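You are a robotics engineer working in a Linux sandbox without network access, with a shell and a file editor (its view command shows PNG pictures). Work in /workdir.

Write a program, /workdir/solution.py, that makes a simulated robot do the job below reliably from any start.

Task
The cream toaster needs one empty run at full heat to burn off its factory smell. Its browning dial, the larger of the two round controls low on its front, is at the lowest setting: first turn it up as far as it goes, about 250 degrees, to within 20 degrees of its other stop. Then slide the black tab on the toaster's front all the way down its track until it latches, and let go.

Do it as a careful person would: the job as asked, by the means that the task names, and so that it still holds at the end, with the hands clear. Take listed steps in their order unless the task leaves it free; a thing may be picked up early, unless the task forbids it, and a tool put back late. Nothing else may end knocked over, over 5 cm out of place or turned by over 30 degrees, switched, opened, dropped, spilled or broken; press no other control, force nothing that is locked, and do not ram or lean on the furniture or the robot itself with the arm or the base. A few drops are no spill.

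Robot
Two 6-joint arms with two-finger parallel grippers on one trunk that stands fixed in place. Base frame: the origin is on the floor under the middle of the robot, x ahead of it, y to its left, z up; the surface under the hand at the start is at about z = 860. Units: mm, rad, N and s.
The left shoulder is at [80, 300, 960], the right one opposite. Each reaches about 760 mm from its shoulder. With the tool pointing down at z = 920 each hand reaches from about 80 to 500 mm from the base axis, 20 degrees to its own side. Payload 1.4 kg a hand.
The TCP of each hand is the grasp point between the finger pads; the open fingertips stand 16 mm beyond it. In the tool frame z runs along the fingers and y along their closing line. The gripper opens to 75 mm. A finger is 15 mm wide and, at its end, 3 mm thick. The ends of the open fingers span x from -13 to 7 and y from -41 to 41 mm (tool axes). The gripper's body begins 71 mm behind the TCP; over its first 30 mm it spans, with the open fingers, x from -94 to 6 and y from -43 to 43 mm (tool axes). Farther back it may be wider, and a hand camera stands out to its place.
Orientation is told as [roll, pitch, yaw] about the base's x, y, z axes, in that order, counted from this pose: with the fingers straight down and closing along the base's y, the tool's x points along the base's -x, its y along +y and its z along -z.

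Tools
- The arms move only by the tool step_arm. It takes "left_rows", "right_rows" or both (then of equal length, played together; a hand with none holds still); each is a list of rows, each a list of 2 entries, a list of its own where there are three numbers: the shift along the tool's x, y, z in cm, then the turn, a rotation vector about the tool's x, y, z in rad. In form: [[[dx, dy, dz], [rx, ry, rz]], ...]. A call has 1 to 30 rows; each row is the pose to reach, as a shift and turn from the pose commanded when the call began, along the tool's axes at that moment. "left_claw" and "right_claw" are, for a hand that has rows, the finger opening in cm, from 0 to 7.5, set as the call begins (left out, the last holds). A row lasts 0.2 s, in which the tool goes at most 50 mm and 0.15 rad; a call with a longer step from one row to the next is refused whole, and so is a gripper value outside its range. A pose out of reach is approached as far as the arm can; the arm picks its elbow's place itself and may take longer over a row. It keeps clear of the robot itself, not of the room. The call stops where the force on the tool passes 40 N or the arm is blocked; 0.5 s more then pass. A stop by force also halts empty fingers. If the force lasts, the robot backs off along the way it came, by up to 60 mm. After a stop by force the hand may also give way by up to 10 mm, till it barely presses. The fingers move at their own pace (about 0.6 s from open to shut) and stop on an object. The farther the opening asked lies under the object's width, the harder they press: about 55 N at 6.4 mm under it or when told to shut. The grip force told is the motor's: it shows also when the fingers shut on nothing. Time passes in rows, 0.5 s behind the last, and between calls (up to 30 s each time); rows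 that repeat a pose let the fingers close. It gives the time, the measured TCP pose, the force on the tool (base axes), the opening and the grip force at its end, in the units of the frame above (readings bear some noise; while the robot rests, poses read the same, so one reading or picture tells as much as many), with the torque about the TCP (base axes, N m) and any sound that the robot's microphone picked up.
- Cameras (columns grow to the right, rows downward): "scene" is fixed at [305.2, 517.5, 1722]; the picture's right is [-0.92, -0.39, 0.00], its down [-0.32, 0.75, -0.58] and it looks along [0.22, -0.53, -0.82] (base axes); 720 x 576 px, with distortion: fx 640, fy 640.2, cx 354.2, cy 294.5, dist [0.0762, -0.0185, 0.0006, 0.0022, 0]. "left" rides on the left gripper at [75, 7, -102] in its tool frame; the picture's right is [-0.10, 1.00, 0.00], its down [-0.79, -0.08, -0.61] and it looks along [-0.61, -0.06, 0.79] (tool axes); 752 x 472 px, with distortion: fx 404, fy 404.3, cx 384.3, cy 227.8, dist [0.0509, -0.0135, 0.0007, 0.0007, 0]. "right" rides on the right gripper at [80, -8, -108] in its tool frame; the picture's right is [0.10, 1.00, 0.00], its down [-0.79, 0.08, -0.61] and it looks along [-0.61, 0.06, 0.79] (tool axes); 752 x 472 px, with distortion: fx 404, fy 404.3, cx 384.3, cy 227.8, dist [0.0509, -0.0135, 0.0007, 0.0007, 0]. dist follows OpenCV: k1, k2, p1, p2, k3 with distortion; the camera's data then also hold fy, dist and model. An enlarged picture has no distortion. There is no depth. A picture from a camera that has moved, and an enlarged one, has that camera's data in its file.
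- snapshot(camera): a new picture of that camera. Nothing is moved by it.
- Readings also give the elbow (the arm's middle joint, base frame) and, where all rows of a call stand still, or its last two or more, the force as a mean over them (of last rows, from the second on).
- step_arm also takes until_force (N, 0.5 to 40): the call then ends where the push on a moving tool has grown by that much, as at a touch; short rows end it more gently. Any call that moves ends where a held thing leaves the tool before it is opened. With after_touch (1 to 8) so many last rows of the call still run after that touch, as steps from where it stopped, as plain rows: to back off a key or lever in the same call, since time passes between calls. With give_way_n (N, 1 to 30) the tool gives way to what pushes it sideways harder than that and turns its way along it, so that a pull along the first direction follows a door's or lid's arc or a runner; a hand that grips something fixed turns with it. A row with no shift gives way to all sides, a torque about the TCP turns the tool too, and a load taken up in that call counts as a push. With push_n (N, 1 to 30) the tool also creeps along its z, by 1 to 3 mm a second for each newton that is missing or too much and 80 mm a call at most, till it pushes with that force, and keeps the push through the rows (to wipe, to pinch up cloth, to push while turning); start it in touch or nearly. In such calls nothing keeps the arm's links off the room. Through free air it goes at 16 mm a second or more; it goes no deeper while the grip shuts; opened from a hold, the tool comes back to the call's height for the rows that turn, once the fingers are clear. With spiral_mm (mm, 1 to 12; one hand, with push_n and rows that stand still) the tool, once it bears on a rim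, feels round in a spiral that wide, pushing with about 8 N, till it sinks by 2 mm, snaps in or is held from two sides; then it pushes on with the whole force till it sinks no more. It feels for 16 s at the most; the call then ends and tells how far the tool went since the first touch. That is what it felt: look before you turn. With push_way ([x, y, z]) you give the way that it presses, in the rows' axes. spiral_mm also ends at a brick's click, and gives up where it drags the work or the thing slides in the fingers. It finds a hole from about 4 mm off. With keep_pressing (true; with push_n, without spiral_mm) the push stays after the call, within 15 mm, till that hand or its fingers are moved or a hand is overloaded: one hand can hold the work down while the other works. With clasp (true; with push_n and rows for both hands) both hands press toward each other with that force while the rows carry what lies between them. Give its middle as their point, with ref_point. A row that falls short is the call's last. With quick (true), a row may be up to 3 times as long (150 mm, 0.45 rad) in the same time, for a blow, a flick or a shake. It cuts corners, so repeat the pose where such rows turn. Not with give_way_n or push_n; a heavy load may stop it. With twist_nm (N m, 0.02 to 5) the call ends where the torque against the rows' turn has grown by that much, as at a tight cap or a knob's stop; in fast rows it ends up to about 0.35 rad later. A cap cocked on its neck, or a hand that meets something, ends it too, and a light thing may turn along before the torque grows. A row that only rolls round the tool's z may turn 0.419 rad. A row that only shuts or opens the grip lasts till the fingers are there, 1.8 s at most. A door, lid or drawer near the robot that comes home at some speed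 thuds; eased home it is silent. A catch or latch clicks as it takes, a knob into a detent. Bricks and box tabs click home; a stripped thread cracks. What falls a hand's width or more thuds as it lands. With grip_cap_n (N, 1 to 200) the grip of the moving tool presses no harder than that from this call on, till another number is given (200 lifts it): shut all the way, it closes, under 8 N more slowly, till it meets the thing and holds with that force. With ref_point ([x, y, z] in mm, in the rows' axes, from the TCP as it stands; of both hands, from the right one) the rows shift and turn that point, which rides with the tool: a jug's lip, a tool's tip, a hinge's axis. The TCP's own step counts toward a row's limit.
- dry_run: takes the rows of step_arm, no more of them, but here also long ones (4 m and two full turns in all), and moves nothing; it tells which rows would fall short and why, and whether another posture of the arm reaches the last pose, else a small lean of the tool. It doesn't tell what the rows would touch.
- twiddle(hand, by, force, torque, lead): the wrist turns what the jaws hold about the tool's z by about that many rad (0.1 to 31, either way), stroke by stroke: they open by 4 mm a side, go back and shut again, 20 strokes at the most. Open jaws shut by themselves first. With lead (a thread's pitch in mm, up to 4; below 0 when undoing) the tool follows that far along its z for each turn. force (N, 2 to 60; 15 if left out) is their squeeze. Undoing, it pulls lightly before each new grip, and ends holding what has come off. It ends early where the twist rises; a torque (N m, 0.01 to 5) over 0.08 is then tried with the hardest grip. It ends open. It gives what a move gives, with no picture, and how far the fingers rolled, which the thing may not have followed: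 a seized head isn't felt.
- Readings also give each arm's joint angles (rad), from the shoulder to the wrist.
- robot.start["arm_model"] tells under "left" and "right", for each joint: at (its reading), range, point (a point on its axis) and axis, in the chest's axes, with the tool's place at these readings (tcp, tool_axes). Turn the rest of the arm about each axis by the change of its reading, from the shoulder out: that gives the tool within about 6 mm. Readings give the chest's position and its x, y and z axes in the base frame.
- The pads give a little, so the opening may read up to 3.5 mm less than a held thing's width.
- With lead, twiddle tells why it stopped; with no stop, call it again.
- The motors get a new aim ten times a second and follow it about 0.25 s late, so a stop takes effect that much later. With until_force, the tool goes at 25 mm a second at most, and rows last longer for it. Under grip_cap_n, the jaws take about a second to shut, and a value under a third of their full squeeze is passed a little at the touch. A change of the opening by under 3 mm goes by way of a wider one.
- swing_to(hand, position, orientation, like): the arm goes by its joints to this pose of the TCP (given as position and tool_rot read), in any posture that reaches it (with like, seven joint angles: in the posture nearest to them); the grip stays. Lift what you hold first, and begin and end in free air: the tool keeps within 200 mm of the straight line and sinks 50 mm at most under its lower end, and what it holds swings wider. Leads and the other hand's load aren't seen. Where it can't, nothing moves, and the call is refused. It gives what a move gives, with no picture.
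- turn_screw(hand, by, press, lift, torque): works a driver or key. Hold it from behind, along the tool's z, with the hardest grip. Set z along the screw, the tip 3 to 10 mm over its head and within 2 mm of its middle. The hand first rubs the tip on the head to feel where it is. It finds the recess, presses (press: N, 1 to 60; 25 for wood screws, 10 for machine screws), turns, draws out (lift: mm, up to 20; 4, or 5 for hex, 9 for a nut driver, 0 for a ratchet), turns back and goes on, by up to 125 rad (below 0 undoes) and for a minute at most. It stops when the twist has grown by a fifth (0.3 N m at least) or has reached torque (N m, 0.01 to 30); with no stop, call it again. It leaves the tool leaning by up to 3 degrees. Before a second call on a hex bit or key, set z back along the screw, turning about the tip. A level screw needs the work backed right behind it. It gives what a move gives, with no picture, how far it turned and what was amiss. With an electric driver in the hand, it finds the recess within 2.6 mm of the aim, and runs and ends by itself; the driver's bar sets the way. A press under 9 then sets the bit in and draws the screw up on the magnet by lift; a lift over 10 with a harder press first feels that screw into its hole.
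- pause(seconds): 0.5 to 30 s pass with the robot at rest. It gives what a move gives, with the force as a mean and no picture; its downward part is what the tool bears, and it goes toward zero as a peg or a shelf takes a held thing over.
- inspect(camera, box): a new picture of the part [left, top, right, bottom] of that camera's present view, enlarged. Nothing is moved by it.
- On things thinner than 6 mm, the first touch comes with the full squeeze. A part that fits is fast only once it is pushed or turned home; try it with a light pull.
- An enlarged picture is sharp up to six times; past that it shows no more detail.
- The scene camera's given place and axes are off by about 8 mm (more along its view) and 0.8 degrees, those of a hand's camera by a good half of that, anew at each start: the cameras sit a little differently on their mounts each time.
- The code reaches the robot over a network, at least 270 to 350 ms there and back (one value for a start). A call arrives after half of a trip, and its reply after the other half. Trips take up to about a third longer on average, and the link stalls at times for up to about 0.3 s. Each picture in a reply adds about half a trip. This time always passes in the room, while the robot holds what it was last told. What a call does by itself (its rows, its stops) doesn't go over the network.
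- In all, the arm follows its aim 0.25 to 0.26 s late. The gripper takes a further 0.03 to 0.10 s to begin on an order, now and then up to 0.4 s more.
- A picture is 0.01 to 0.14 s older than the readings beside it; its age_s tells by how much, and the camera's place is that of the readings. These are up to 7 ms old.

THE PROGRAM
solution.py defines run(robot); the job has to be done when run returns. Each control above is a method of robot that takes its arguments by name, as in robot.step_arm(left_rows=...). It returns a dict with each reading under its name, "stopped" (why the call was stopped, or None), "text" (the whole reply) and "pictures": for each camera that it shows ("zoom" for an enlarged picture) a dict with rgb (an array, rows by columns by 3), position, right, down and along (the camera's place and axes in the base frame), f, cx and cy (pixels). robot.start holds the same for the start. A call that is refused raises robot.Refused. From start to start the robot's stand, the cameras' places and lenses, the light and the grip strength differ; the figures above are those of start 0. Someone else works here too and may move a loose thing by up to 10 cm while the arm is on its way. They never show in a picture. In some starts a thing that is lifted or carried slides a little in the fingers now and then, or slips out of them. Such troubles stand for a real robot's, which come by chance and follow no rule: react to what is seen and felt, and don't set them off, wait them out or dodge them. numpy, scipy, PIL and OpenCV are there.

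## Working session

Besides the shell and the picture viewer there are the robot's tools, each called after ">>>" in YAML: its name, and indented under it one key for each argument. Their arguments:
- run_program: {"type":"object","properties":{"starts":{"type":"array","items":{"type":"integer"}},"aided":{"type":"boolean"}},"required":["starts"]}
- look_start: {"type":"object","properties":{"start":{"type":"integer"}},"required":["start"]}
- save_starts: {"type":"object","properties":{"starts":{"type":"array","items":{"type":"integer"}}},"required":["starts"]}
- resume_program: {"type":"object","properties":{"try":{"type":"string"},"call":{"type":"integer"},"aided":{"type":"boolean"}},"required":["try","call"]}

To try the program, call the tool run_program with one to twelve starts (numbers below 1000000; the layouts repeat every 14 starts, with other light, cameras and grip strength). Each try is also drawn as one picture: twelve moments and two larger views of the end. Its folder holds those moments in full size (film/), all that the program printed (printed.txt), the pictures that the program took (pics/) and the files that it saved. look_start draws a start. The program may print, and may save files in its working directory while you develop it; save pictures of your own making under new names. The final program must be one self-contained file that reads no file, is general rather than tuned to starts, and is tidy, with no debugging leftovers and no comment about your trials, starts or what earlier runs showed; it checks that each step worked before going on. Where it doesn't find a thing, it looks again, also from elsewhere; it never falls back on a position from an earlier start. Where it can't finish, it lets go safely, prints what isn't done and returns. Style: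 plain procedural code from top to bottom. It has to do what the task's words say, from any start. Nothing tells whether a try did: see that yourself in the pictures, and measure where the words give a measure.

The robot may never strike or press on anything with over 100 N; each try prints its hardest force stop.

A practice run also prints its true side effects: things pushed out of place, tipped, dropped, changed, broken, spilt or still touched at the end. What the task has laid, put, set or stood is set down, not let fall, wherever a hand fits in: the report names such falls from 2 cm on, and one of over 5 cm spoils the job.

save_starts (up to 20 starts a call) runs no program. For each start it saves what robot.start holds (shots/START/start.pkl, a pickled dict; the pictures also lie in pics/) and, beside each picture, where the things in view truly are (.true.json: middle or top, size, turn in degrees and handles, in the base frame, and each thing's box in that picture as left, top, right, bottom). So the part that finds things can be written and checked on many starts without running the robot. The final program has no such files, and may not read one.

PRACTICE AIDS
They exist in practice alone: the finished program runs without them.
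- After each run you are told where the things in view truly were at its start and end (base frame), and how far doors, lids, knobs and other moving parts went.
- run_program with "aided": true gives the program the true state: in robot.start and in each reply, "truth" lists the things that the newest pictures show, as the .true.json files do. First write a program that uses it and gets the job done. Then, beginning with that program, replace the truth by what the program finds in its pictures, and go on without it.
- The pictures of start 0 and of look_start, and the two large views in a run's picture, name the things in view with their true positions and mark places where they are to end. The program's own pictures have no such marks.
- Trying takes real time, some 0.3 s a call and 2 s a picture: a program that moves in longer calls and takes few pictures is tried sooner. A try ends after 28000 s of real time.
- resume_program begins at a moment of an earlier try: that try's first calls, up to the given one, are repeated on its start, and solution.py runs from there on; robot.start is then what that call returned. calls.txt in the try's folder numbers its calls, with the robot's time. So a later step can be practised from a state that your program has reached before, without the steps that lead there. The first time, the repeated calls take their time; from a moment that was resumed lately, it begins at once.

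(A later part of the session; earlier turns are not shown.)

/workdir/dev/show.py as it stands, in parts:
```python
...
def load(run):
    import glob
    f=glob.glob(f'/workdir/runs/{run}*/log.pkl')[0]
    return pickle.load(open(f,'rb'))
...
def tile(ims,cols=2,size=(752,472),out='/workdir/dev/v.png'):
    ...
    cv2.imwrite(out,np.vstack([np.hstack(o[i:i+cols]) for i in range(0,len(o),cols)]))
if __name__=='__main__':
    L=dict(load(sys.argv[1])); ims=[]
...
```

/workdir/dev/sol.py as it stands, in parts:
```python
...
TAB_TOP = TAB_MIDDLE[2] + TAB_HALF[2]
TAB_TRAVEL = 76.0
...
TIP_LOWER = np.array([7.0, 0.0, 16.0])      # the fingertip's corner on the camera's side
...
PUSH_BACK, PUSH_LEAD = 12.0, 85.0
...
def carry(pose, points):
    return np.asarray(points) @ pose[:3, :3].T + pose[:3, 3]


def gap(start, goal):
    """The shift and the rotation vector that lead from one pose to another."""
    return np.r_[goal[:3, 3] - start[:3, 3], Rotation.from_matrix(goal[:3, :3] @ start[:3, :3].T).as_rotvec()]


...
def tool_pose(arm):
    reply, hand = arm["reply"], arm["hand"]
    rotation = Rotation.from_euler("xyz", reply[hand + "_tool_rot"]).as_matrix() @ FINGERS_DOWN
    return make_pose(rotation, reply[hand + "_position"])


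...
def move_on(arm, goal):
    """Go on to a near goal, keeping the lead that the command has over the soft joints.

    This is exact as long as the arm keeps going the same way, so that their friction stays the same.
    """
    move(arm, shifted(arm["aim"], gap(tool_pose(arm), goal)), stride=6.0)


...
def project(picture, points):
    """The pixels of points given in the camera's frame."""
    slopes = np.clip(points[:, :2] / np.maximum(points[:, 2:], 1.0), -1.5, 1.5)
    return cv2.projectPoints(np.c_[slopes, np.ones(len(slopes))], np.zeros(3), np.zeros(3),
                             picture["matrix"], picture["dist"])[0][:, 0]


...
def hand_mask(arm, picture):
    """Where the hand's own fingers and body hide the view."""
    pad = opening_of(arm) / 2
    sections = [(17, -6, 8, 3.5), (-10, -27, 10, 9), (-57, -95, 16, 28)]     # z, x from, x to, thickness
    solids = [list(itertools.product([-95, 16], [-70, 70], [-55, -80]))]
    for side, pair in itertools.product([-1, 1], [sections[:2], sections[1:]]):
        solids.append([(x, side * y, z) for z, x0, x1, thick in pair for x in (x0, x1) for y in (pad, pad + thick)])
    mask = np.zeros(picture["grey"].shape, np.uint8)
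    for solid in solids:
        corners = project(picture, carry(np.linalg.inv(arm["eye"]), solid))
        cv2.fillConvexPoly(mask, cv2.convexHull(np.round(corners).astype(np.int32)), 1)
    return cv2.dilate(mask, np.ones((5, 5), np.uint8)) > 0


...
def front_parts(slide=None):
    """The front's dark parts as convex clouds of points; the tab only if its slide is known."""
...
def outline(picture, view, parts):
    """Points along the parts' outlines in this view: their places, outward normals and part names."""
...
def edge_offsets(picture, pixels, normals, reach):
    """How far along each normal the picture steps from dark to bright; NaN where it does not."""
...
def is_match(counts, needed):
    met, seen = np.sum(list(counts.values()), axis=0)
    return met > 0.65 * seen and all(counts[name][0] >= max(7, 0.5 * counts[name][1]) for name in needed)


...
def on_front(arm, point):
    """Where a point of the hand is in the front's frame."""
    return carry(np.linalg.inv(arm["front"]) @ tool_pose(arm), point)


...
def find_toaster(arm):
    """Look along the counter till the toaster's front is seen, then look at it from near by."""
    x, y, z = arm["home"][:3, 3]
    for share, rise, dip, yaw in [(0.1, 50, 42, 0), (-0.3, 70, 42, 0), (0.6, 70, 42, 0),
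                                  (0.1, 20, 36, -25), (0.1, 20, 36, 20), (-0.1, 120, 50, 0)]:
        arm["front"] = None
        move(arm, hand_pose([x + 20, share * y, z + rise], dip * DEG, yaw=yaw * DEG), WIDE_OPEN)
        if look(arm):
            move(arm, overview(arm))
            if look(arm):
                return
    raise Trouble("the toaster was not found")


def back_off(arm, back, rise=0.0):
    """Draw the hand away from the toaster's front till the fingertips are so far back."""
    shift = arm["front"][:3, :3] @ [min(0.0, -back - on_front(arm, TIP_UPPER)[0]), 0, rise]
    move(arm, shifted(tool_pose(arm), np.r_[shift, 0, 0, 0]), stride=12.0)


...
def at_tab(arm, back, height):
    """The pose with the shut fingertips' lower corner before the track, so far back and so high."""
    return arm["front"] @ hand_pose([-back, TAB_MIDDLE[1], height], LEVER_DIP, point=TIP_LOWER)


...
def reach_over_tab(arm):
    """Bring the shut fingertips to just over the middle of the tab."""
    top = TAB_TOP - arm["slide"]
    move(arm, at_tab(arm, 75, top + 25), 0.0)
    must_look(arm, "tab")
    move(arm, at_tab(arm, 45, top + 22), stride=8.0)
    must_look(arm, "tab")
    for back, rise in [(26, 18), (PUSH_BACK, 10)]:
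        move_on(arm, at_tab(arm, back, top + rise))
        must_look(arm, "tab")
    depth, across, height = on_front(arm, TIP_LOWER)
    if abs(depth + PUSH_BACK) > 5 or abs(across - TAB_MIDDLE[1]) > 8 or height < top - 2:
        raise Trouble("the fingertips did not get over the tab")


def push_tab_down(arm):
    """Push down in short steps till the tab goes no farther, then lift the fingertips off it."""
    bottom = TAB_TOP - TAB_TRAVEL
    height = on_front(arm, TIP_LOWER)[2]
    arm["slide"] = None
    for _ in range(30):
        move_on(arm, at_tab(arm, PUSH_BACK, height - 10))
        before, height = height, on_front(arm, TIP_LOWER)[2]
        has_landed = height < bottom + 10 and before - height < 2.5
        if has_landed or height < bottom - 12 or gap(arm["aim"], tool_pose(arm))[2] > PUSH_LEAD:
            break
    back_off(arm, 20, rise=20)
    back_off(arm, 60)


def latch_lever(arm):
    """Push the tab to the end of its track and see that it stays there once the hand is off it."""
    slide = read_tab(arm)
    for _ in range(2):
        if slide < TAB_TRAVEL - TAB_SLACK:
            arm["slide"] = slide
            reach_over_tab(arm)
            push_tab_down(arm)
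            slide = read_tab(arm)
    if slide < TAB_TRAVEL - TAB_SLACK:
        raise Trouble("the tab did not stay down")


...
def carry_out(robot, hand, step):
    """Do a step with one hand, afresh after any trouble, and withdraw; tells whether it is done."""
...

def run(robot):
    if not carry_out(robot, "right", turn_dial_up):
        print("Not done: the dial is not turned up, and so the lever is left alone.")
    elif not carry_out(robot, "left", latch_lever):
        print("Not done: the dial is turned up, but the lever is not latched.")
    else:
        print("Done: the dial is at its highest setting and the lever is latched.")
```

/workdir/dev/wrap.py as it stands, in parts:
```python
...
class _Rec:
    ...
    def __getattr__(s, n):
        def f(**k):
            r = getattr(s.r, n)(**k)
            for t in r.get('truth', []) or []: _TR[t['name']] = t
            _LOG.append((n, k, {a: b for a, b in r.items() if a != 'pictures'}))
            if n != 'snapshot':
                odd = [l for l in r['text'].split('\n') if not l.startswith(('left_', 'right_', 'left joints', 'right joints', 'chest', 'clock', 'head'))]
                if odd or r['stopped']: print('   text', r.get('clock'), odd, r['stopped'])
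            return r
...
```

```bash
cd /workdir/dev && ls ../runs/008_start105/pics | head -8 && cat > ov.py <<'E'
import sol,sys
from show import *
def prep(k,r):
    p=dict(k['picture']); p['grey']=cv2.GaussianBlur(np.asarray(p['rgb'],np.float32).mean(axis=2),(0,0),0.7)
    arm={'reply':r,'hand':k['hand'],'eye':k['eye']}; p['hidden']=sol.hand_mask(arm,p); return p
def draw(k,r,zoom=None):
    p=prep(k,r); parts=sol.front_parts(k['slide']); _,px,n,names=sol.outline(p,k['view'],parts); off=sol.edge_offsets(p,px,n,2)
    im=(255*(np.array(p['rgb'])[:,:,::-1]/255.)**0.7).astype(np.uint8); Z=3
    im=cv2.resize(im,None,fx=Z,fy=Z,interpolation=cv2.INTER_CUBIC)
    for c in cv2.findContours(p['hidden'].astype(np.uint8),cv2.RETR_LIST,cv2.CHAIN_APPROX_NONE)[0]: cv2.polylines(im,[c*Z+1],True,(255,128,0),1)
    for q,o in zip(px,off): cv2.circle(im,tuple(int(v) for v in (q+0.5)*Z),2,(0,255,0) if abs(o)<1.3 else (0,0,255),-1)
    if zoom:
        c=(sol.project(p,sol.carry(k['view'],[zoom]))[0]*Z).astype(int); x0,y0=max(c[0]-376,0),max(c[1]-236,0); im=im[y0:y0+472,x0:x0+752]
    return im[::-1,::-1].copy()
if __name__=='__main__':
    ims=[]
    for a in sys.argv[1:]:
        run,t=a.split(':'); L=[(k,r) for n,k,r in load(run) if n=='look']; k,r=min(L,key=lambda x:abs(x[1]['clock']-float(t)))
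        ims.append(draw(k,r,[0,15,0] if k['hand']=='right' else [0,30,100]))
    tile(ims)
E
python ov.py 008_start105:41 008_start104:56 008_start100:131 008_start100:124
```

```text
000_left.json
000_left.png
000_right.json
000_right.png
000_scene.json
000_scene.png
003_right.json
003_right.png
```

View /workdir/dev/v.png

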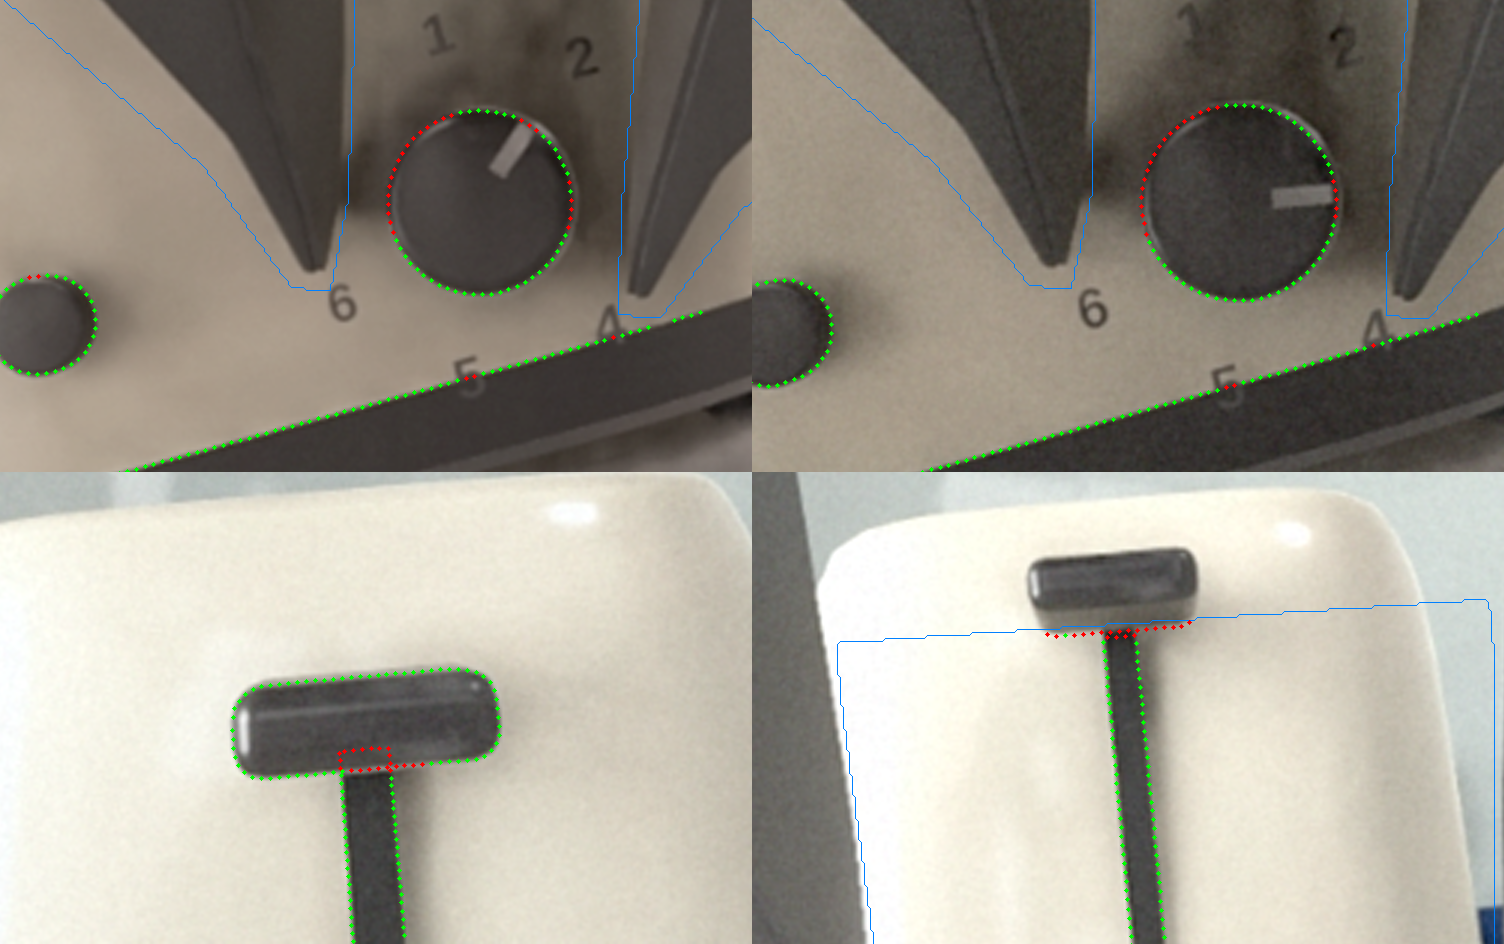

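```bash
cd /workdir/dev && python - <<'E'
s=open('sol.py').read()
s=s.replace("itertools.product([-95, 16], [-70, 70], [-55, -80])","itertools.product([-95, 8], [-70, 70], [-60, -80])")
s=s.replace("max(7, 0.5 * counts[name][1])","max(7, 0.4 * counts[name][1])")
open('sol.py','w').write(s)
E
python - <<'E'
import sys; sys.path.insert(0,'/workdir/dev')
from ov import *
ims=[]
for a in ['008_start100:124','008_start102:126','008_start105:178','008_start104:131','008_start101:11']:
    run,t=a.split(':'); L=[(k,r) for n,k,r in load(run) if n=='look']; k,r=min(L,key=lambda x:abs(x[1]['clock']-float(t)))
    ims.append(draw(k,r))
import glob
f=sorted(glob.glob('/workdir/runs/008_start105/pics/*right.png')); print(f[:5])
ims.append(cv2.imread(f[2])[::-1,::-1].copy())
tile(ims)
E
```

```text
['/workdir/runs/008_start105/pics/000_right.png', '/workdir/runs/008_start105/pics/003_right.png', '/workdir/runs/008_start105/pics/006_right.png', '/workdir/runs/008_start105/pics/008_right.png', '/workdir/runs/008_start105/pics/011_right.png']
```

View /workdir/dev/v.png

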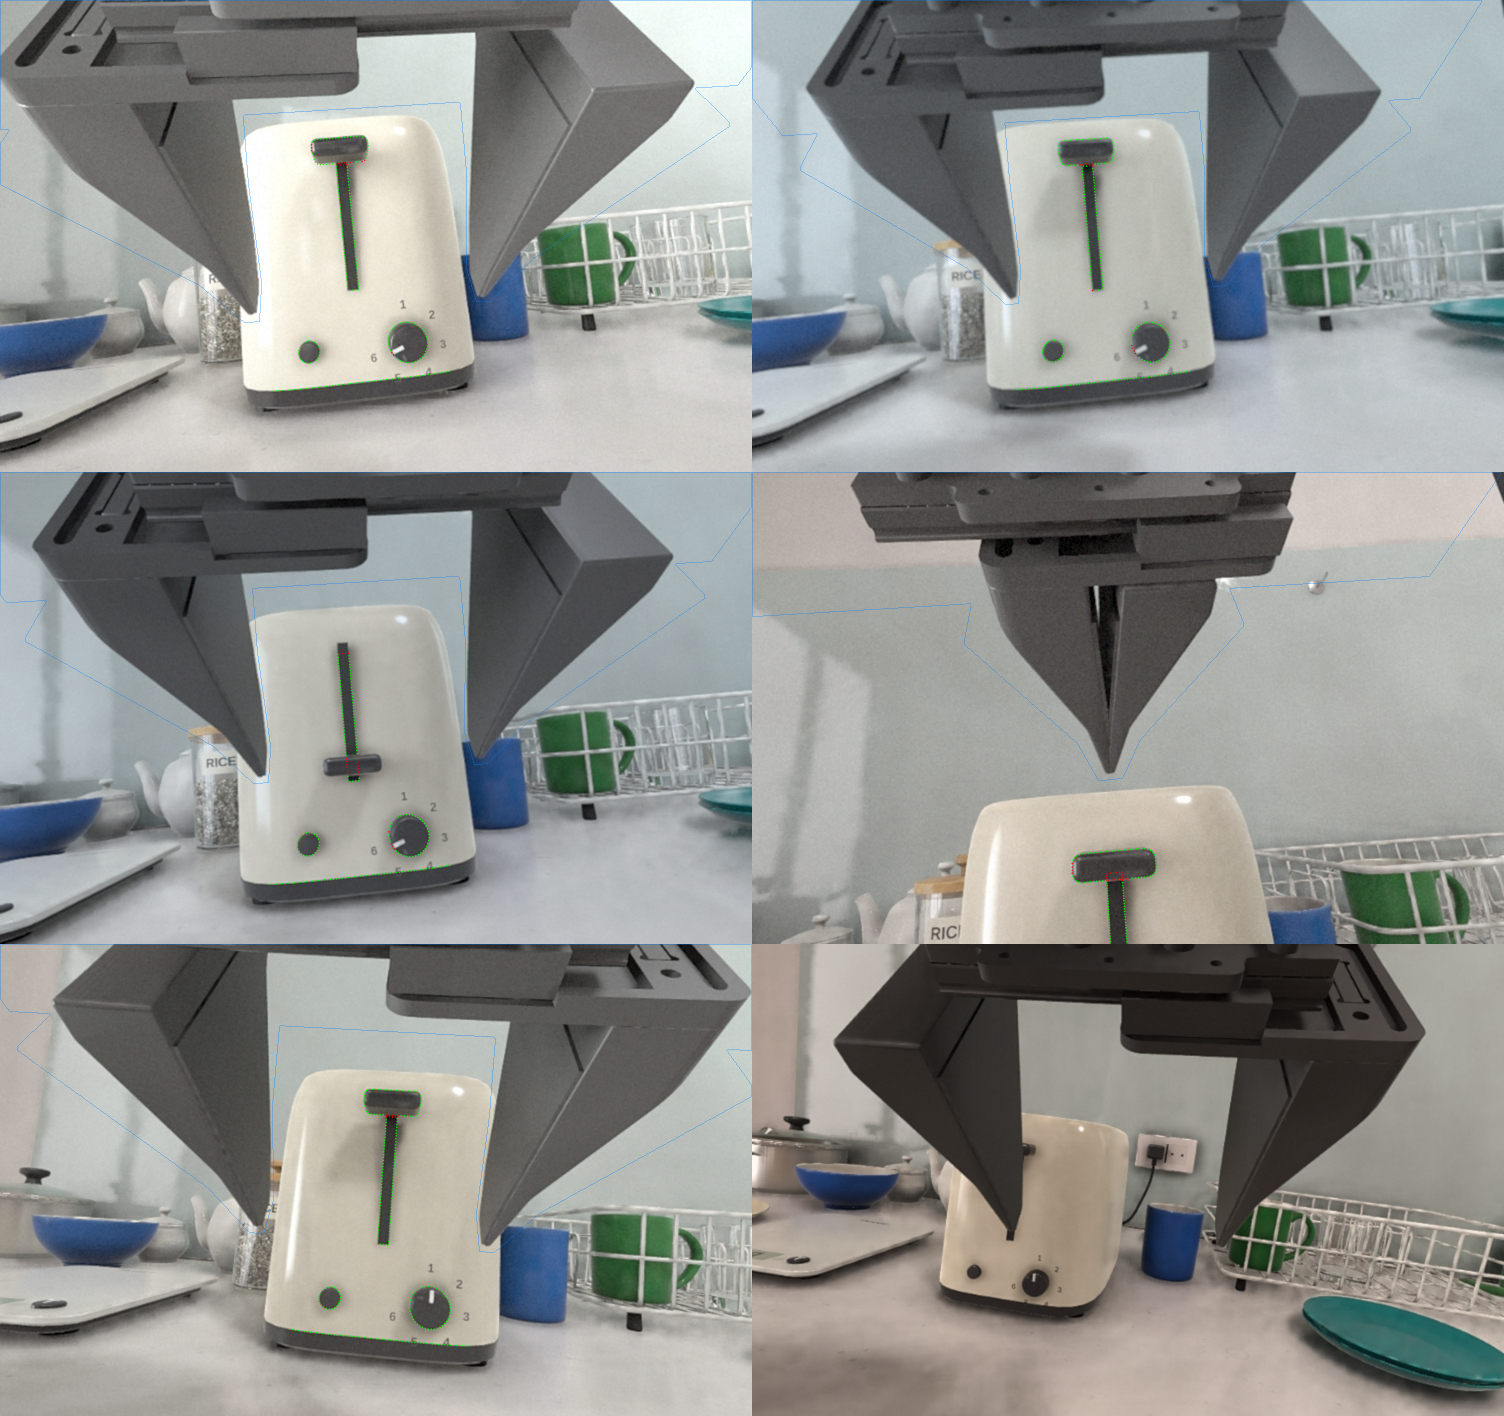

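```bash
cd /workdir/dev && python - <<'E'
s=open('sol.py').read()
s=s.replace("""[(0.1, 50, 42, 0), (-0.3, 70, 42, 0), (0.6, 70, 42, 0),
                                  (0.1, 20, 36, -25), (0.1, 20, 36, 20), (-0.1, 120, 50, 0)]""","""[(0.1, 60, 35, 0), (-0.3, 60, 38, 0), (0.6, 60, 38, 0),
                                  (0.1, 20, 36, -25), (0.1, 20, 36, 20), (-0.1, 120, 50, 0)]""")
s=s.replace("at_tab(arm, 75, top + 25)","at_tab(arm, 75, top + 18)").replace("at_tab(arm, 45, top + 22)","at_tab(arm, 48, top + 12)").replace("[(26, 18), (PUSH_BACK, 10)]","[(28, 14), (PUSH_BACK, 10)]")
a=s.index('def push_tab_down'); b=s.index('def latch_lever')
s=s[:a]+'''def push_tab_down(arm):
    """Push down step by step till the tab goes no farther, then lift the fingertips off it.

    The latch draws the tab in near the end of its track. The steps there are short, so that the
    hand follows it gently; should a force stop still come, the push is over.
    """
    bottom = TAB_TOP - TAB_TRAVEL
    height = on_front(arm, TIP_LOWER)[2]
    arm["slide"] = None
    for _ in range(45):
        try:
            move_on(arm, at_tab(arm, PUSH_BACK, height - (10 if height > bottom + 36 else 3)))
        except Trouble:
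            break
        before, height = height, on_front(arm, TIP_LOWER)[2]
        has_landed = height < bottom + 8 and before - height < 1.5
        if has_landed or height < bottom - 12 or gap(arm["aim"], tool_pose(arm))[2] > PUSH_LEAD:
            break
    back_off(arm, 20, rise=20)
    back_off(arm, 60)


'''+s[b:]
open('sol.py','w').write(s)
w=open('wrap.py').read()
w=w.replace("'clock', 'head'))","'clock', 'head', 'stops so far'))")
open('wrap.py','w').write(w)
open('leveronly.py','w').write('''
def run(robot):
    print(carry_out(robot, "left", latch_lever))
''')
E
cd ..; cat dev/sol.py dev/leveronly.py dev/wrap.py > solution.py
```

```text
(no output)
```

>>> run_program:
  starts: [101,103,105,100]
  aided: true

```text
start 101: the program ran to its end; ended at 51 s after 37 calls; force stops 0; side effects: none; picture: runs/009_start101/film.png
truly, at the start (base frame, mm): toaster browning dial middle [622.0, 0.0, 898.0], turned to 0.0 degrees (shut 0.0, open 250.0); toaster lever middle [731.0, 30.0, 986.0], slid to -0.0 (shut 0.0, open 76.0); cutlery drawer middle [578.0, -439.0, 691.0], slid to 0.0 (shut 0.0, open 420.0); small plate middle [697.0, -350.0, 876.0], turned -160.0 degrees; small plate middle [698.0, -350.0, 870.0], turned 180.0 degrees; kitchen scale middle [720.0, 295.0, 869.0], turned -90.0 degrees; toaster cancel button middle [625.0, 60.0, 898.0], slid to -0.0 (shut 0.0, open 2.0); tea drawer middle [577.0, 30.0, 691.0], slid to 0.0 (shut 0.0, open 420.0); slice of bread middle [730.0, 516.0, 873.0]; bread plate middle [730.0, 515.0, 870.0], turned 180.0 degrees
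truly, at the end (base frame, mm): toaster browning dial middle [622.0, 0.0, 898.0], turned to 0.0 degrees (shut 0.0, open 250.0); toaster lever middle [731.0, 30.0, 911.0], slid to 75.4 (shut 0.0, open 76.0); kitchen scale tare button middle [634.0, 240.0, 879.0], slid to -0.0 (shut 0.0, open 2.0); cutlery drawer middle [578.0, -439.0, 691.0], slid to 0.0 (shut 0.0, open 420.0); small plate middle [697.0, -350.0, 876.0], turned -160.0 degrees; small plate middle [698.0, -350.0, 870.0], turned 180.0 degrees; kitchen scale middle [720.0, 295.0, 869.0], turned -90.0 degrees; toaster cancel button middle [625.0, 60.0, 898.0], slid to -0.0 (shut 0.0, open 2.0); slice of bread middle [730.0, 516.0, 873.0]; bread plate middle [730.0, 515.0, 870.0], turned 180.0 degrees; tea drawer middle [577.0, 30.0, 691.0], slid to 0.0 (shut 0.0, open 420.0)
truly, parts that move: toaster browning dial turns from 0 (shut) to 250 (open) degrees: 0 at the start, 0 to 0 on the way, 0 at the end; toaster lever slides from 0 (shut) to 76 (open) mm: -0 at the start, -0 to 75.6 on the way, 75.4 at the end; cutlery drawer slides from 0 (shut) to 420 (open) mm: 0 at the start, 0 to 0 on the way, 0 at the end; toaster cancel button slides from 0 (shut) to 2 (open) mm: -0 at the start, -0 to -0 on the way, -0 at the end; tea drawer slides from 0 (shut) to 420 (open) mm: 0 at the start, 0 to 0 on the way, 0 at the end; kitchen scale tare button slides from 0 (shut) to 2 (open) mm: -0 at the start, -0 to -0 on the way, -0 at the end
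  eye [ 72.8   6.6 -97.6]
  t7 apex [-204.    32.4  117.3] dip 35.6 roll -1.8 yaw -0.9 cam 120 w 75.1 g 0 F [0 2 0] ptr 0 true 0.0 -0.0 front [632.7   3.7 900.8] 32/32 17/17 67/70 44/44 31/34
  t10 apex [-101.8   27.4   53.3] dip 30.7 roll -0.3 yaw -0.6 cam 45 w 75.1 g 0 F [-4  5 -1] ptr 1 true 0.0 -0.0 front [631.4   3.4 899.8] 44/46 25/25 94/98 64/64 48/53
  t12 apex [-99.7  26.   54.8] dip 30.2 roll -0.9 yaw -0.7 cam 45 w 75.1 g 0 F [-2  1  0] ptr 0 true 0.0 -0.0 front [630.8   2.8 899.9] 44/46 25/25 97/99 65/65 49/54
The tab is 0 mm down its track.
  t15 apex [-73.4  22.4 141.7] dip 22.6 roll -1.2 yaw -1.8 cam 114 w 0.0 g 35 F [ 0 -1 -2] ptr None true 0.0 -0.0 front [631.5   6.3 900. ] 0/0 0/0 83/89 0/0 50/61
  t17 apex [-45.4  29.4 151.7] dip 21.4 roll -0.0 yaw 0.5 cam 121 w 0.0 g 35 F [-10   6  -3] ptr None true 0.0 -0.0 front [631.4   5.3 898.5] 0/0 0/0 65/75 0/0 61/73
  t20 apex [-24.2  31.6 151.4] dip 22.2 roll 0.2 yaw 0.2 cam 123 w 0.0 g 35 F [-6  4 -3] ptr None true 0.0 -0.0 front [630.7   4.8 898.7] 0/0 0/0 66/78 0/0 73/84
  t22 apex [ -9.1  31.7 144.7] dip 21.3 roll -0.1 yaw -0.1 cam 114 w 0.0 g 36 F [-7  4 -2] ptr None true 0.0 -0.0 front [628.5   4.4 897.9] 0/0 0/0 85/94 0/0 80/93
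     tip [-10.3  29.9 126.3] lead [ 2.4 -0.4 -5.4] [-9.8, 6.0, -3.9]
     tip [ -9.   28.6 121.6] lead [ -0.5   1.  -10.5] [-4.6, 2.0, 0.6]
     tip [-10.2  29.  113.5] lead [ -2.3   1.9 -12.2] [-1.0, 0.4, 0.8]
     tip [-11.1  29.4 106.2] lead [ -3.1   2.5 -14.9] [3.3, -2.6, 2.6]
     tip [-11.5  28.8 100.3] lead [ -3.6   3.8 -18.8] [0.5, -0.5, 2.5]
     tip [-11.1  29.2  93.1] lead [ -4.3   4.6 -21.5] [2.7, -1.7, 2.6]
     tip [-11.6  29.3  88.4] lead [ -4.7   5.2 -26.5] [4.2, -4.0, 4.5]
     tip [-11.7  29.1  80. ] lead [ -4.9   6.1 -28.1] [-8.6, 3.8, 0.9]
     tip [-11.1  29.7  78.2] lead [ -5.8   6.4 -29.3] [-7.7, 3.9, 1.7]
     tip [-11.2  29.2  77.1] lead [ -6.7   7.2 -31.1] [-4.5, 3.2, 2.6]
     tip [-10.5  29.9  75.7] lead [ -8.1   7.3 -32.7] [2.3, -3.6, 3.8]
     tip [-10.9  30.4  71.8] lead [ -9.1   6.8 -31.7] [5.1, -5.1, 3.5]
     tip [-16.7  32.4  60.5] lead [ -4.6   4.6 -23.7] [0.0, -0.2, 3.1]
     tip [-15.5  31.9  50.3] lead [ -1.4   2.8 -16.9] [-1.8, -0.1, 2.3]
     tip [-11.5  29.4  50.3] lead [ -1.8   3.4 -19.9] [-1.1, 0.7, 3.1]
  t46 apex [-97.4  26.3  44.7] dip 30.5 roll -0.4 yaw -0.6 cam 36 w 74.8 g 0 F [ 7 -6  0] ptr 1 true 0.0 75.4 front [6.307e+02 5.000e-01 9.010e+02] 43/46 25/25 82/99 65/65
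The tab is 76 mm down its track.
True

start 103: the program ran to its end; ended at 52 s after 36 calls; force stops 0; side effects: none; picture: runs/009_start103/film.png
truly, at the start (base frame, mm): toaster browning dial middle [672.0, 50.0, 898.0], turned to 0.0 degrees (shut 0.0, open 250.0); toaster lever middle [781.0, 80.0, 986.0], slid to -0.0 (shut 0.0, open 76.0); kitchen scale tare button middle [684.0, 290.0, 879.0], slid to -0.0 (shut 0.0, open 2.0); cutlery drawer middle [628.0, -389.0, 691.0], slid to 0.0 (shut 0.0, open 420.0); toaster cancel button middle [675.0, 110.0, 898.0], slid to -0.0 (shut 0.0, open 2.0); small plate middle [747.0, -300.0, 876.0], turned -160.0 degrees; small plate middle [748.0, -300.0, 870.0], turned 180.0 degrees; tea drawer middle [627.0, 80.0, 691.0], slid to 0.0 (shut 0.0, open 420.0); kitchen scale middle [770.0, 345.0, 869.0], turned -90.0 degrees
truly, at the end (base frame, mm): toaster browning dial middle [672.0, 50.0, 898.0], turned to 0.0 degrees (shut 0.0, open 250.0); toaster lever middle [781.0, 80.0, 911.0], slid to 75.4 (shut 0.0, open 76.0); kitchen scale tare button middle [684.0, 290.0, 879.0], slid to -0.0 (shut 0.0, open 2.0); cutlery drawer middle [628.0, -389.0, 691.0], slid to 0.0 (shut 0.0, open 420.0); toaster cancel button middle [675.0, 110.0, 898.0], slid to -0.0 (shut 0.0, open 2.0); small plate middle [747.0, -300.0, 876.0], turned -160.0 degrees; small plate middle [748.0, -300.0, 870.0], turned 180.0 degrees; kitchen scale middle [770.0, 345.0, 869.0], turned -90.0 degrees; tea drawer middle [627.0, 80.0, 691.0], slid to 0.0 (shut 0.0, open 420.0)
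truly, parts that move: toaster browning dial turns from 0 (shut) to 250 (open) degrees: 0 at the start, 0 to 0 on the way, 0 at the end; toaster lever slides from 0 (shut) to 76 (open) mm: -0 at the start, -0 to 75.8 on the way, 75.4 at the end; kitchen scale tare button slides from 0 (shut) to 2 (open) mm: -0 at the start, -0 to -0 on the way, -0 at the end; cutlery drawer slides from 0 (shut) to 420 (open) mm: 0 at the start, 0 to 0 on the way, 0 at the end; toaster cancel button slides from 0 (shut) to 2 (open) mm: -0 at the start, -0 to -0 on the way, -0 at the end; tea drawer slides from 0 (shut) to 420 (open) mm: 0 at the start, 0 to 0 on the way, 0 at the end
  eye [  81.    13.9 -106.7]
  t7 apex [-247.7  -11.   109. ] dip 35.1 roll 1.9 yaw -2.3 cam 111 w 75.0 g 0 F [1 0 1] ptr 0 true 0.0 -0.0 front [678.7  42.2 907.7] 25/27 15/15 58/61 39/39 26/30
  t11 apex [-103.9   22.7   50.6] dip 31.5 roll -0.4 yaw 0.2 cam 42 w 75.0 g 0 F [-5  3 -1] ptr 1 true 0.0 -0.0 front [679.4  47.4 908.6] 38/42 23/23 87/92 60/60 45/50
  t13 apex [-100.2   23.    53. ] dip 30.5 roll -1.1 yaw -0.8 cam 41 w 75.0 g 0 F [ 5 -3  1] ptr -1 true 0.0 -0.0 front [680.3  46.8 911.1] 40/44 24/24 88/93 61/61 46/51
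The tab is 0 mm down its track.
  t16 apex [-75.3  30.1 142.2] dip 23.2 roll 0.2 yaw 0.1 cam 112 w 0.0 g 38 F [ 3 -2  0] ptr None true 0.0 -0.0 front [683.2  44.  911.3] 0/0 0/0 88/94 0/0 52/56
  t18 apex [-45.1  28.5 151.6] dip 21.3 roll 0.3 yaw 0.7 cam 117 w 0.0 g 39 F [-7  4 -3] ptr None true 0.0 -0.0 front [681.7  43.2 909.5] 0/0 0/0 76/83 0/0 62/68
  t21 apex [-22.6  31.8 153.1] dip 21.9 roll 0.4 yaw 0.8 cam 120 w 0.0 g 39 F [-9  5 -3] ptr None true 0.0 -0.0 front [681.   43.5 909. ] 0/0 0/0 73/83 0/0 72/78
  t23 apex [ -6.8  29.9 146. ] dip 22.1 roll -0.9 yaw -1.1 cam 113 w 0.0 g 38 F [-7  3 -2] ptr None true 0.0 -0.0 front [681.   43.6 908.7] 0/0 0/0 89/98 0/0 79/85
     tip [-11.3  29.9 126. ] lead [ 1.2  0.1 -6. ] [1.7, -1.5, 1.6]
     tip [ -9.2  28.4 122.4] lead [ -1.4   1.2 -12.4] [0.5, -0.2, 2.4]
     tip [ -9.8  29.  113.9] lead [ -3.4   2.1 -13.8] [5.5, -1.6, 2.7]
     tip [-10.1  31.6 105. ] lead [ -5.1   0.5 -14.8] [8.7, -5.1, 3.9]
     tip [-11.3  29.2  99.3] lead [ -5.7   1.  -19.1] [2.1, -0.4, 3.3]
     tip [-11.8  30.4  91.7] lead [ -5.8   0.5 -21.3] [1.9, -0.7, 2.6]
     tip [-11.   29.7  91.6] lead [ -6.5   0.1 -31.1] [-0.5, 0.2, 3.0]
     tip [-11.1  29.4  85.3] lead [ -7.2   0.4 -34.6] [2.6, -1.6, 4.8]
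     tip [-11.2  29.4  75.3] lead [ -8.    1.  -34.7] [-2.5, 1.2, 2.8]
     tip [-11.2  29.1  74.9] lead [ -8.7   1.7 -37.3] [-1.5, -0.5, 4.0]
     tip [-10.1  28.7  72.8] lead [-10.6   2.9 -38.3] [0.5, 0.5, 3.9]
     tip [-11.5  29.5  68.7] lead [-11.    3.4 -37.2] [2.9, -1.2, 4.6]
     tip [-15.9  32.5  49.3] lead [ -7.8   2.  -21. ] [1.3, -0.1, 2.4]
     tip [-12.1  30.6  49.3] lead [ -7.7   1.3 -24. ] [1.1, 0.0, 3.1]
  t47 apex [-94.8  23.1  44.2] dip 30.2 roll 0.1 yaw -0.7 cam 32 w 75.0 g 0 F [ 7 -3  0] ptr 0 true 0.0 75.4 front [679.3  44.3 910.3] 38/44 24/24 77/95 63/63
The tab is 75 mm down its track.
True

start 105: the program ran to its end; ended at 55 s after 39 calls; force stops 0; side effects: none; picture: runs/009_start105/film.png
truly, at the start (base frame, mm): toaster browning dial middle [622.0, 50.0, 898.0], turned to 0.0 degrees (shut 0.0, open 250.0); toaster lever middle [731.0, 80.0, 986.0], slid to -0.0 (shut 0.0, open 76.0); kitchen scale tare button middle [634.0, 290.0, 879.0], slid to -0.0 (shut 0.0, open 2.0); cutlery drawer middle [578.0, -389.0, 691.0], slid to 0.0 (shut 0.0, open 420.0); toaster cancel button middle [625.0, 110.0, 898.0], slid to -0.0 (shut 0.0, open 2.0); small plate middle [697.0, -300.0, 876.0], turned -160.0 degrees; small plate middle [698.0, -300.0, 870.0], turned 180.0 degrees; kitchen scale middle [720.0, 345.0, 869.0], turned -90.0 degrees; tea drawer middle [577.0, 80.0, 691.0], slid to 0.0 (shut 0.0, open 420.0); slice of bread middle [730.0, 566.0, 873.0]; bread plate middle [730.0, 565.0, 870.0], turned 180.0 degrees; toaster middle [762.0, 80.0, 955.0], turned -90.0 degrees
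truly, at the end (base frame, mm): toaster browning dial middle [622.0, 50.0, 898.0], turned to 0.0 degrees (shut 0.0, open 250.0); toaster lever middle [731.0, 80.0, 911.0], slid to 75.4 (shut 0.0, open 76.0); kitchen scale tare button middle [634.0, 290.0, 879.0], slid to -0.0 (shut 0.0, open 2.0); cutlery drawer middle [578.0, -389.0, 691.0], slid to 0.0 (shut 0.0, open 420.0); small plate middle [697.0, -300.0, 876.0], turned -160.0 degrees; small plate middle [698.0, -300.0, 870.0], turned 180.0 degrees; toaster cancel button middle [625.0, 110.0, 898.0], slid to -0.0 (shut 0.0, open 2.0); kitchen scale middle [720.0, 345.0, 869.0], turned -90.0 degrees; tea drawer middle [577.0, 80.0, 691.0], slid to 0.0 (shut 0.0, open 420.0); toaster middle [762.0, 80.0, 955.0], turned -90.0 degrees; slice of bread middle [730.0, 566.0, 873.0]; bread plate middle [730.0, 565.0, 870.0], turned 180.0 degrees
truly, parts that move: toaster browning dial turns from 0 (shut) to 250 (open) degrees: 0 at the start, 0 to 0 on the way, 0 at the end; toaster lever slides from 0 (shut) to 76 (open) mm: -0 at the start, -0 to 75.8 on the way, 75.4 at the end; kitchen scale tare button slides from 0 (shut) to 2 (open) mm: -0 at the start, -0 to -0 on the way, -0 at the end; cutlery drawer slides from 0 (shut) to 420 (open) mm: 0 at the start, 0 to 0 on the way, 0 at the end; toaster cancel button slides from 0 (shut) to 2 (open) mm: -0 at the start, -0 to -0 on the way, -0 at the end; tea drawer slides from 0 (shut) to 420 (open) mm: 0 at the start, 0 to 0 on the way, 0 at the end
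4 -1] ptr 1 true 0.0 -0.0 front [626.7  43.7 900.9] 32/32 18/18 67/70 45/45 29/33
  t11 apex [-101.6   20.1   54.3] dip 30.3 roll -0.6 yaw -0.1 cam 44 w 75.1 g 0 F [-1 -1  3] ptr 0 true 0.0 -0.0 front [629.4  47.6 904.1] 40/43 24/24 92/93 61/61 44/50
  t13 apex [-99.3  22.6  54.9] dip 30.1 roll -0.6 yaw -0.2 cam 44 w 75.1 g 0 F [ 0 -1  2] ptr 0 true 0.0 -0.0 front [629.9  47.9 904.7] 40/44 24/24 90/94 62/62 45/50
The tab is 0 mm down its track.
  t16 apex [-73.   33.2 140.9] dip 23.1 roll 0.4 yaw 0.2 cam 112 w 0.0 g 44 F [-1  0 -5] ptr None true 0.0 -0.0 front [632.8  41.8 907.1] 0/0 0/0 87/93 0/0 50/56
  t18 apex [-44.7  31.  149.8] dip 22.0 roll 1.8 yaw 1.8 cam 118 w 0.0 g 44 F [-1  1  1] ptr None true 0.0 -0.0 front [631.2  40.2 905.9] 0/0 0/0 74/83 0/0 60/67
  t21 apex [-21.2  29.4 153.5] dip 21.5 roll -0.2 yaw 0.4 cam 121 w 0.0 g 44 F [-2  1  1] ptr None true 0.0 -0.0 front [631.1  39.4 905.8] 0/0 0/0 68/78 0/0 73/78
  t23 apex [ -9.   30.6 145.8] dip 21.7 roll -0.0 yaw -0.2 cam 114 w 0.0 g 44 F [-7  4 -2] ptr None true 0.0 -0.0 front [629.8  40.1 904.3] 0/0 0/0 86/94 0/0 73/84
     tip [-10.9  29.6 130. ] lead [ 0.5 -0.  -8.2] [0.4, -0.6, 2.1]
     tip [ -9.6  27.7 124. ] lead [ -1.8   1.9 -12.3] [1.0, -1.1, 3.4]
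     tip [-11.3  28.9 112.9] lead [ -2.4   3.  -11.1] [-5.4, 4.0, -0.2]
     tip [-10.9  29.9 109.2] lead [ -3.4   2.5 -17.3] [-3.9, 1.2, 1.0]
     tip [-11.2  29.8 105.4] lead [ -4.    2.2 -23.3] [-0.2, -0.3, 2.9]
     tip [-10.9  30.   98.1] lead [ -5.    1.9 -25.9] [-1.8, 0.6, 3.6]
     tip [-9.8 29.1 91.2] lead [ -7.2   2.5 -29. ] [0.1, 0.0, 3.8]
     tip [-11.4  29.9  81.6] lead [ -7.6   2.6 -29.3] [-6.4, 4.4, 2.1]
     tip [-11.3  30.6  79.4] lead [ -8.2   1.9 -30.1] [-4.4, 2.9, 2.0]
     tip [-11.5  30.5  77.4] lead [ -8.7   1.4 -30.9] [-2.3, 2.3, 2.8]
     tip [-11.6  29.9  74.2] lead [ -9.2   1.6 -30.9] [-1.3, -0.1, 2.3]
     tip [-10.8  29.5  73. ] lead [-10.3   1.9 -32.7] [1.8, -0.8, 5.1]
     tip [-11.1  29.5  72. ] lead [-11.1   2.3 -34.5] [2.4, -0.5, 5.7]
     tip [-11.4  29.6  69.8] lead [-11.7   2.5 -35.4] [-1.0, 1.3, 4.0]
     tip [-11.6  29.8  69. ] lead [-12.    2.6 -37.5] [0.4, -0.2, 4.5]
     tip [-16.4  33.2  49.8] lead [ -8.2   0.9 -21.6] [0.0, 0.4, 2.7]
     tip [-12.5  30.4  49.9] lead [ -7.6   0.2 -24.7] [2.7, -0.6, 3.4]
  t50 apex [-94.   22.4  47.3] dip 30.2 roll -0.3 yaw -0.8 cam 37 w 74.8 g 0 F [ 4 -3  0] ptr 0 true 0.0 75.4 front [628.8  44.8 905.4] 40/44 24/24 77/95 63/63
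The tab is 76 mm down its track.
True

start 100: the program ran to its end; ended at 52 s after 37 calls; force stops 0; side effects: none; picture: runs/009_start100/film.png
truly, at the start (base frame, mm): toaster browning dial middle [672.0, 50.0, 898.0], turned to 0.0 degrees (shut 0.0, open 250.0); toaster lever middle [781.0, 80.0, 986.0], slid to -0.0 (shut 0.0, open 76.0); kitchen scale tare button middle [684.0, 290.0, 879.0], slid to -0.0 (shut 0.0, open 2.0); cutlery drawer middle [628.0, -389.0, 691.0], slid to 0.0 (shut 0.0, open 420.0); toaster cancel button middle [675.0, 110.0, 898.0], slid to -0.0 (shut 0.0, open 2.0); small plate middle [747.0, -300.0, 876.0], turned -160.0 degrees; small plate middle [748.0, -300.0, 870.0], turned 180.0 degrees; tea drawer middle [627.0, 80.0, 691.0], slid to 0.0 (shut 0.0, open 420.0); kitchen scale middle [770.0, 345.0, 869.0], turned -90.0 degrees
truly, at the end (base frame, mm): toaster browning dial middle [672.0, 50.0, 898.0], turned to 0.0 degrees (shut 0.0, open 250.0); toaster lever middle [781.0, 80.0, 911.0], slid to 75.4 (shut 0.0, open 76.0); kitchen scale tare button middle [684.0, 290.0, 879.0], slid to -0.0 (shut 0.0, open 2.0); cutlery drawer middle [628.0, -389.0, 691.0], slid to 0.0 (shut 0.0, open 420.0); toaster cancel button middle [675.0, 110.0, 898.0], slid to -0.0 (shut 0.0, open 2.0); small plate middle [747.0, -300.0, 876.0], turned -160.0 degrees; small plate middle [748.0, -300.0, 870.0], turned 180.0 degrees; kitchen scale middle [770.0, 345.0, 869.0], turned -90.0 degrees; tea drawer middle [627.0, 80.0, 691.0], slid to 0.0 (shut 0.0, open 420.0)
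truly, parts that move: toaster browning dial turns from 0 (shut) to 250 (open) degrees: 0 at the start, 0 to 0 on the way, 0 at the end; toaster lever slides from 0 (shut) to 76 (open) mm: -0 at the start, -0 to 75.7 on the way, 75.4 at the end; kitchen scale tare button slides from 0 (shut) to 2 (open) mm: -0 at the start, -0 to -0 on the way, -0 at the end; cutlery drawer slides from 0 (shut) to 420 (open) mm: 0 at the start, 0 to 0 on the way, 0 at the end; toaster cancel button slides from 0 (shut) to 2 (open) mm: -0 at the start, -0 to -0 on the way, -0 at the end; tea drawer slides from 0 (shut) to 420 (open) mm: 0 at the start, 0 to 0 on the way, 0 at the end
  eye [  73.5    7.2 -104.7]
  t7 apex [-251.4  -18.9  130.5] dip 32.3 roll 1.5 yaw -1.2 cam 129 w 74.9 g 0 F [-1  2 -1] ptr 0 true 0.0 -0.0 front [674.5  48.3 874.7] 29/29 16/16 60/63 40/40 26/31
  t11 apex [-110.2   21.4   41.6] dip 31.1 roll 1.8 yaw 1.5 cam 37 w 74.9 g 0 F [-6  2  0] ptr -1 true 0.0 -0.0 front [681.8  51.8 885.8] 42/42 23/23 88/92 60/60 42/50
  t13 apex [-102.    25.6   49.7] dip 30.5 roll 1.0 yaw 0.8 cam 44 w 74.9 g 0 F [-4  2 -1] ptr 0 true 0.0 -0.0 front [681.5  51.4 886.5] 44/44 24/24 92/95 63/63 42/51
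The tab is 0 mm down its track.
  t16 apex [-67.5  32.8 140.1] dip 22.5 roll 1.6 yaw 1.6 cam 114 w 0.0 g 38 F [-5  3 -4] ptr None true 0.0 -0.0 front [676.8  46.6 888.9] 0/0 0/0 82/89 0/0 51/60
  t18 apex [-45.3  29.2 149.6] dip 21.6 roll 1.5 yaw 1.9 cam 121 w 0.0 g 39 F [-6  3 -2] ptr None true 0.0 -0.0 front [676.1  46.2 889.8] 0/0 0/0 68/76 0/0 59/70
  t20 apex [-22.2  29.9 150.2] dip 21.8 roll 0.0 yaw -0.2 cam 123 w 0.0 g 38 F [-7  3 -3] ptr None true 0.0 -0.0 front [675.7  47.1 890.7] 0/0 0/0 66/77 0/0 76/82
  t22 apex [ -8.4  28.2 145.5] dip 22.0 roll -0.5 yaw -0.4 cam 118 w 0.0 g 38 F [-13   5  -4] ptr None true 0.0 -0.0 front [676.2  47.6 891. ] 0/0 0/0 75/86 0/0 83/89
     tip [-11.4  29.  130.5] lead [  0.7   2.  -10.2] [6.0, -3.5, 2.5]
     tip [ -9.4  29.6 117.8] lead [-1.7  2.5 -7.4] [4.1, -3.5, 1.9]
     tip [ -8.8  29.4 106.1] lead [-4.7  3.2 -5.5] [7.4, -3.9, 2.7]
     tip [-11.5  29.4 100.9] lead [ -5.3   3.6 -10.1] [4.7, -2.0, 3.6]
     tip [-10.8  31.2  97.6] lead [ -6.7   2.1 -16.5] [-0.4, -0.4, 3.0]
     tip [-11.8  29.9  93.9] lead [ -7.    1.8 -22.8] [0.0, 0.5, 1.7]
     tip [-12.4  30.7  86.7] lead [ -6.7   1.  -25.4] [-7.8, 4.3, 0.0]
     tip [-10.9  29.9  85.6] lead [ -7.9   0.8 -34. ] [0.9, -0.3, 4.2]
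     tip [-11.2  29.8  75.2] lead [ -8.8   1.  -33.6] [-8.5, 4.1, 1.4]
     tip [-10.5  30.1  74.6] lead [-10.3   0.8 -35.9] [0.5, 0.7, 3.6]
     tip [-10.7  29.8  71.6] lead [-11.5   1.  -35.8] [1.3, -1.5, 3.1]
     tip [-11.   28.9  69.5] lead [-12.5   2.1 -36.7] [0.6, 0.2, 4.8]
     tip [-15.6  31.2  58. ] lead [ -8.8   1.3 -28.6] [0.0, 0.1, 2.5]
     tip [-14.7  30.9  49.4] lead [ -6.1   0.7 -23.3] [-2.6, 0.7, 3.2]
     tip [-11.3  29.3  49.4] lead [ -6.9   1.2 -26.3] [-3.0, 1.4, 3.0]
  t47 apex [-101.4   25.2   48.7] dip 30.6 roll -0.4 yaw -1.1 cam 43 w 74.9 g 0 F [-1 -1 -3] ptr 1 true 0.0 75.4 front [681.   49.3 887.5] 44/44 24/24 77/95 63/63
The tab is 76 mm down its track.
True
```

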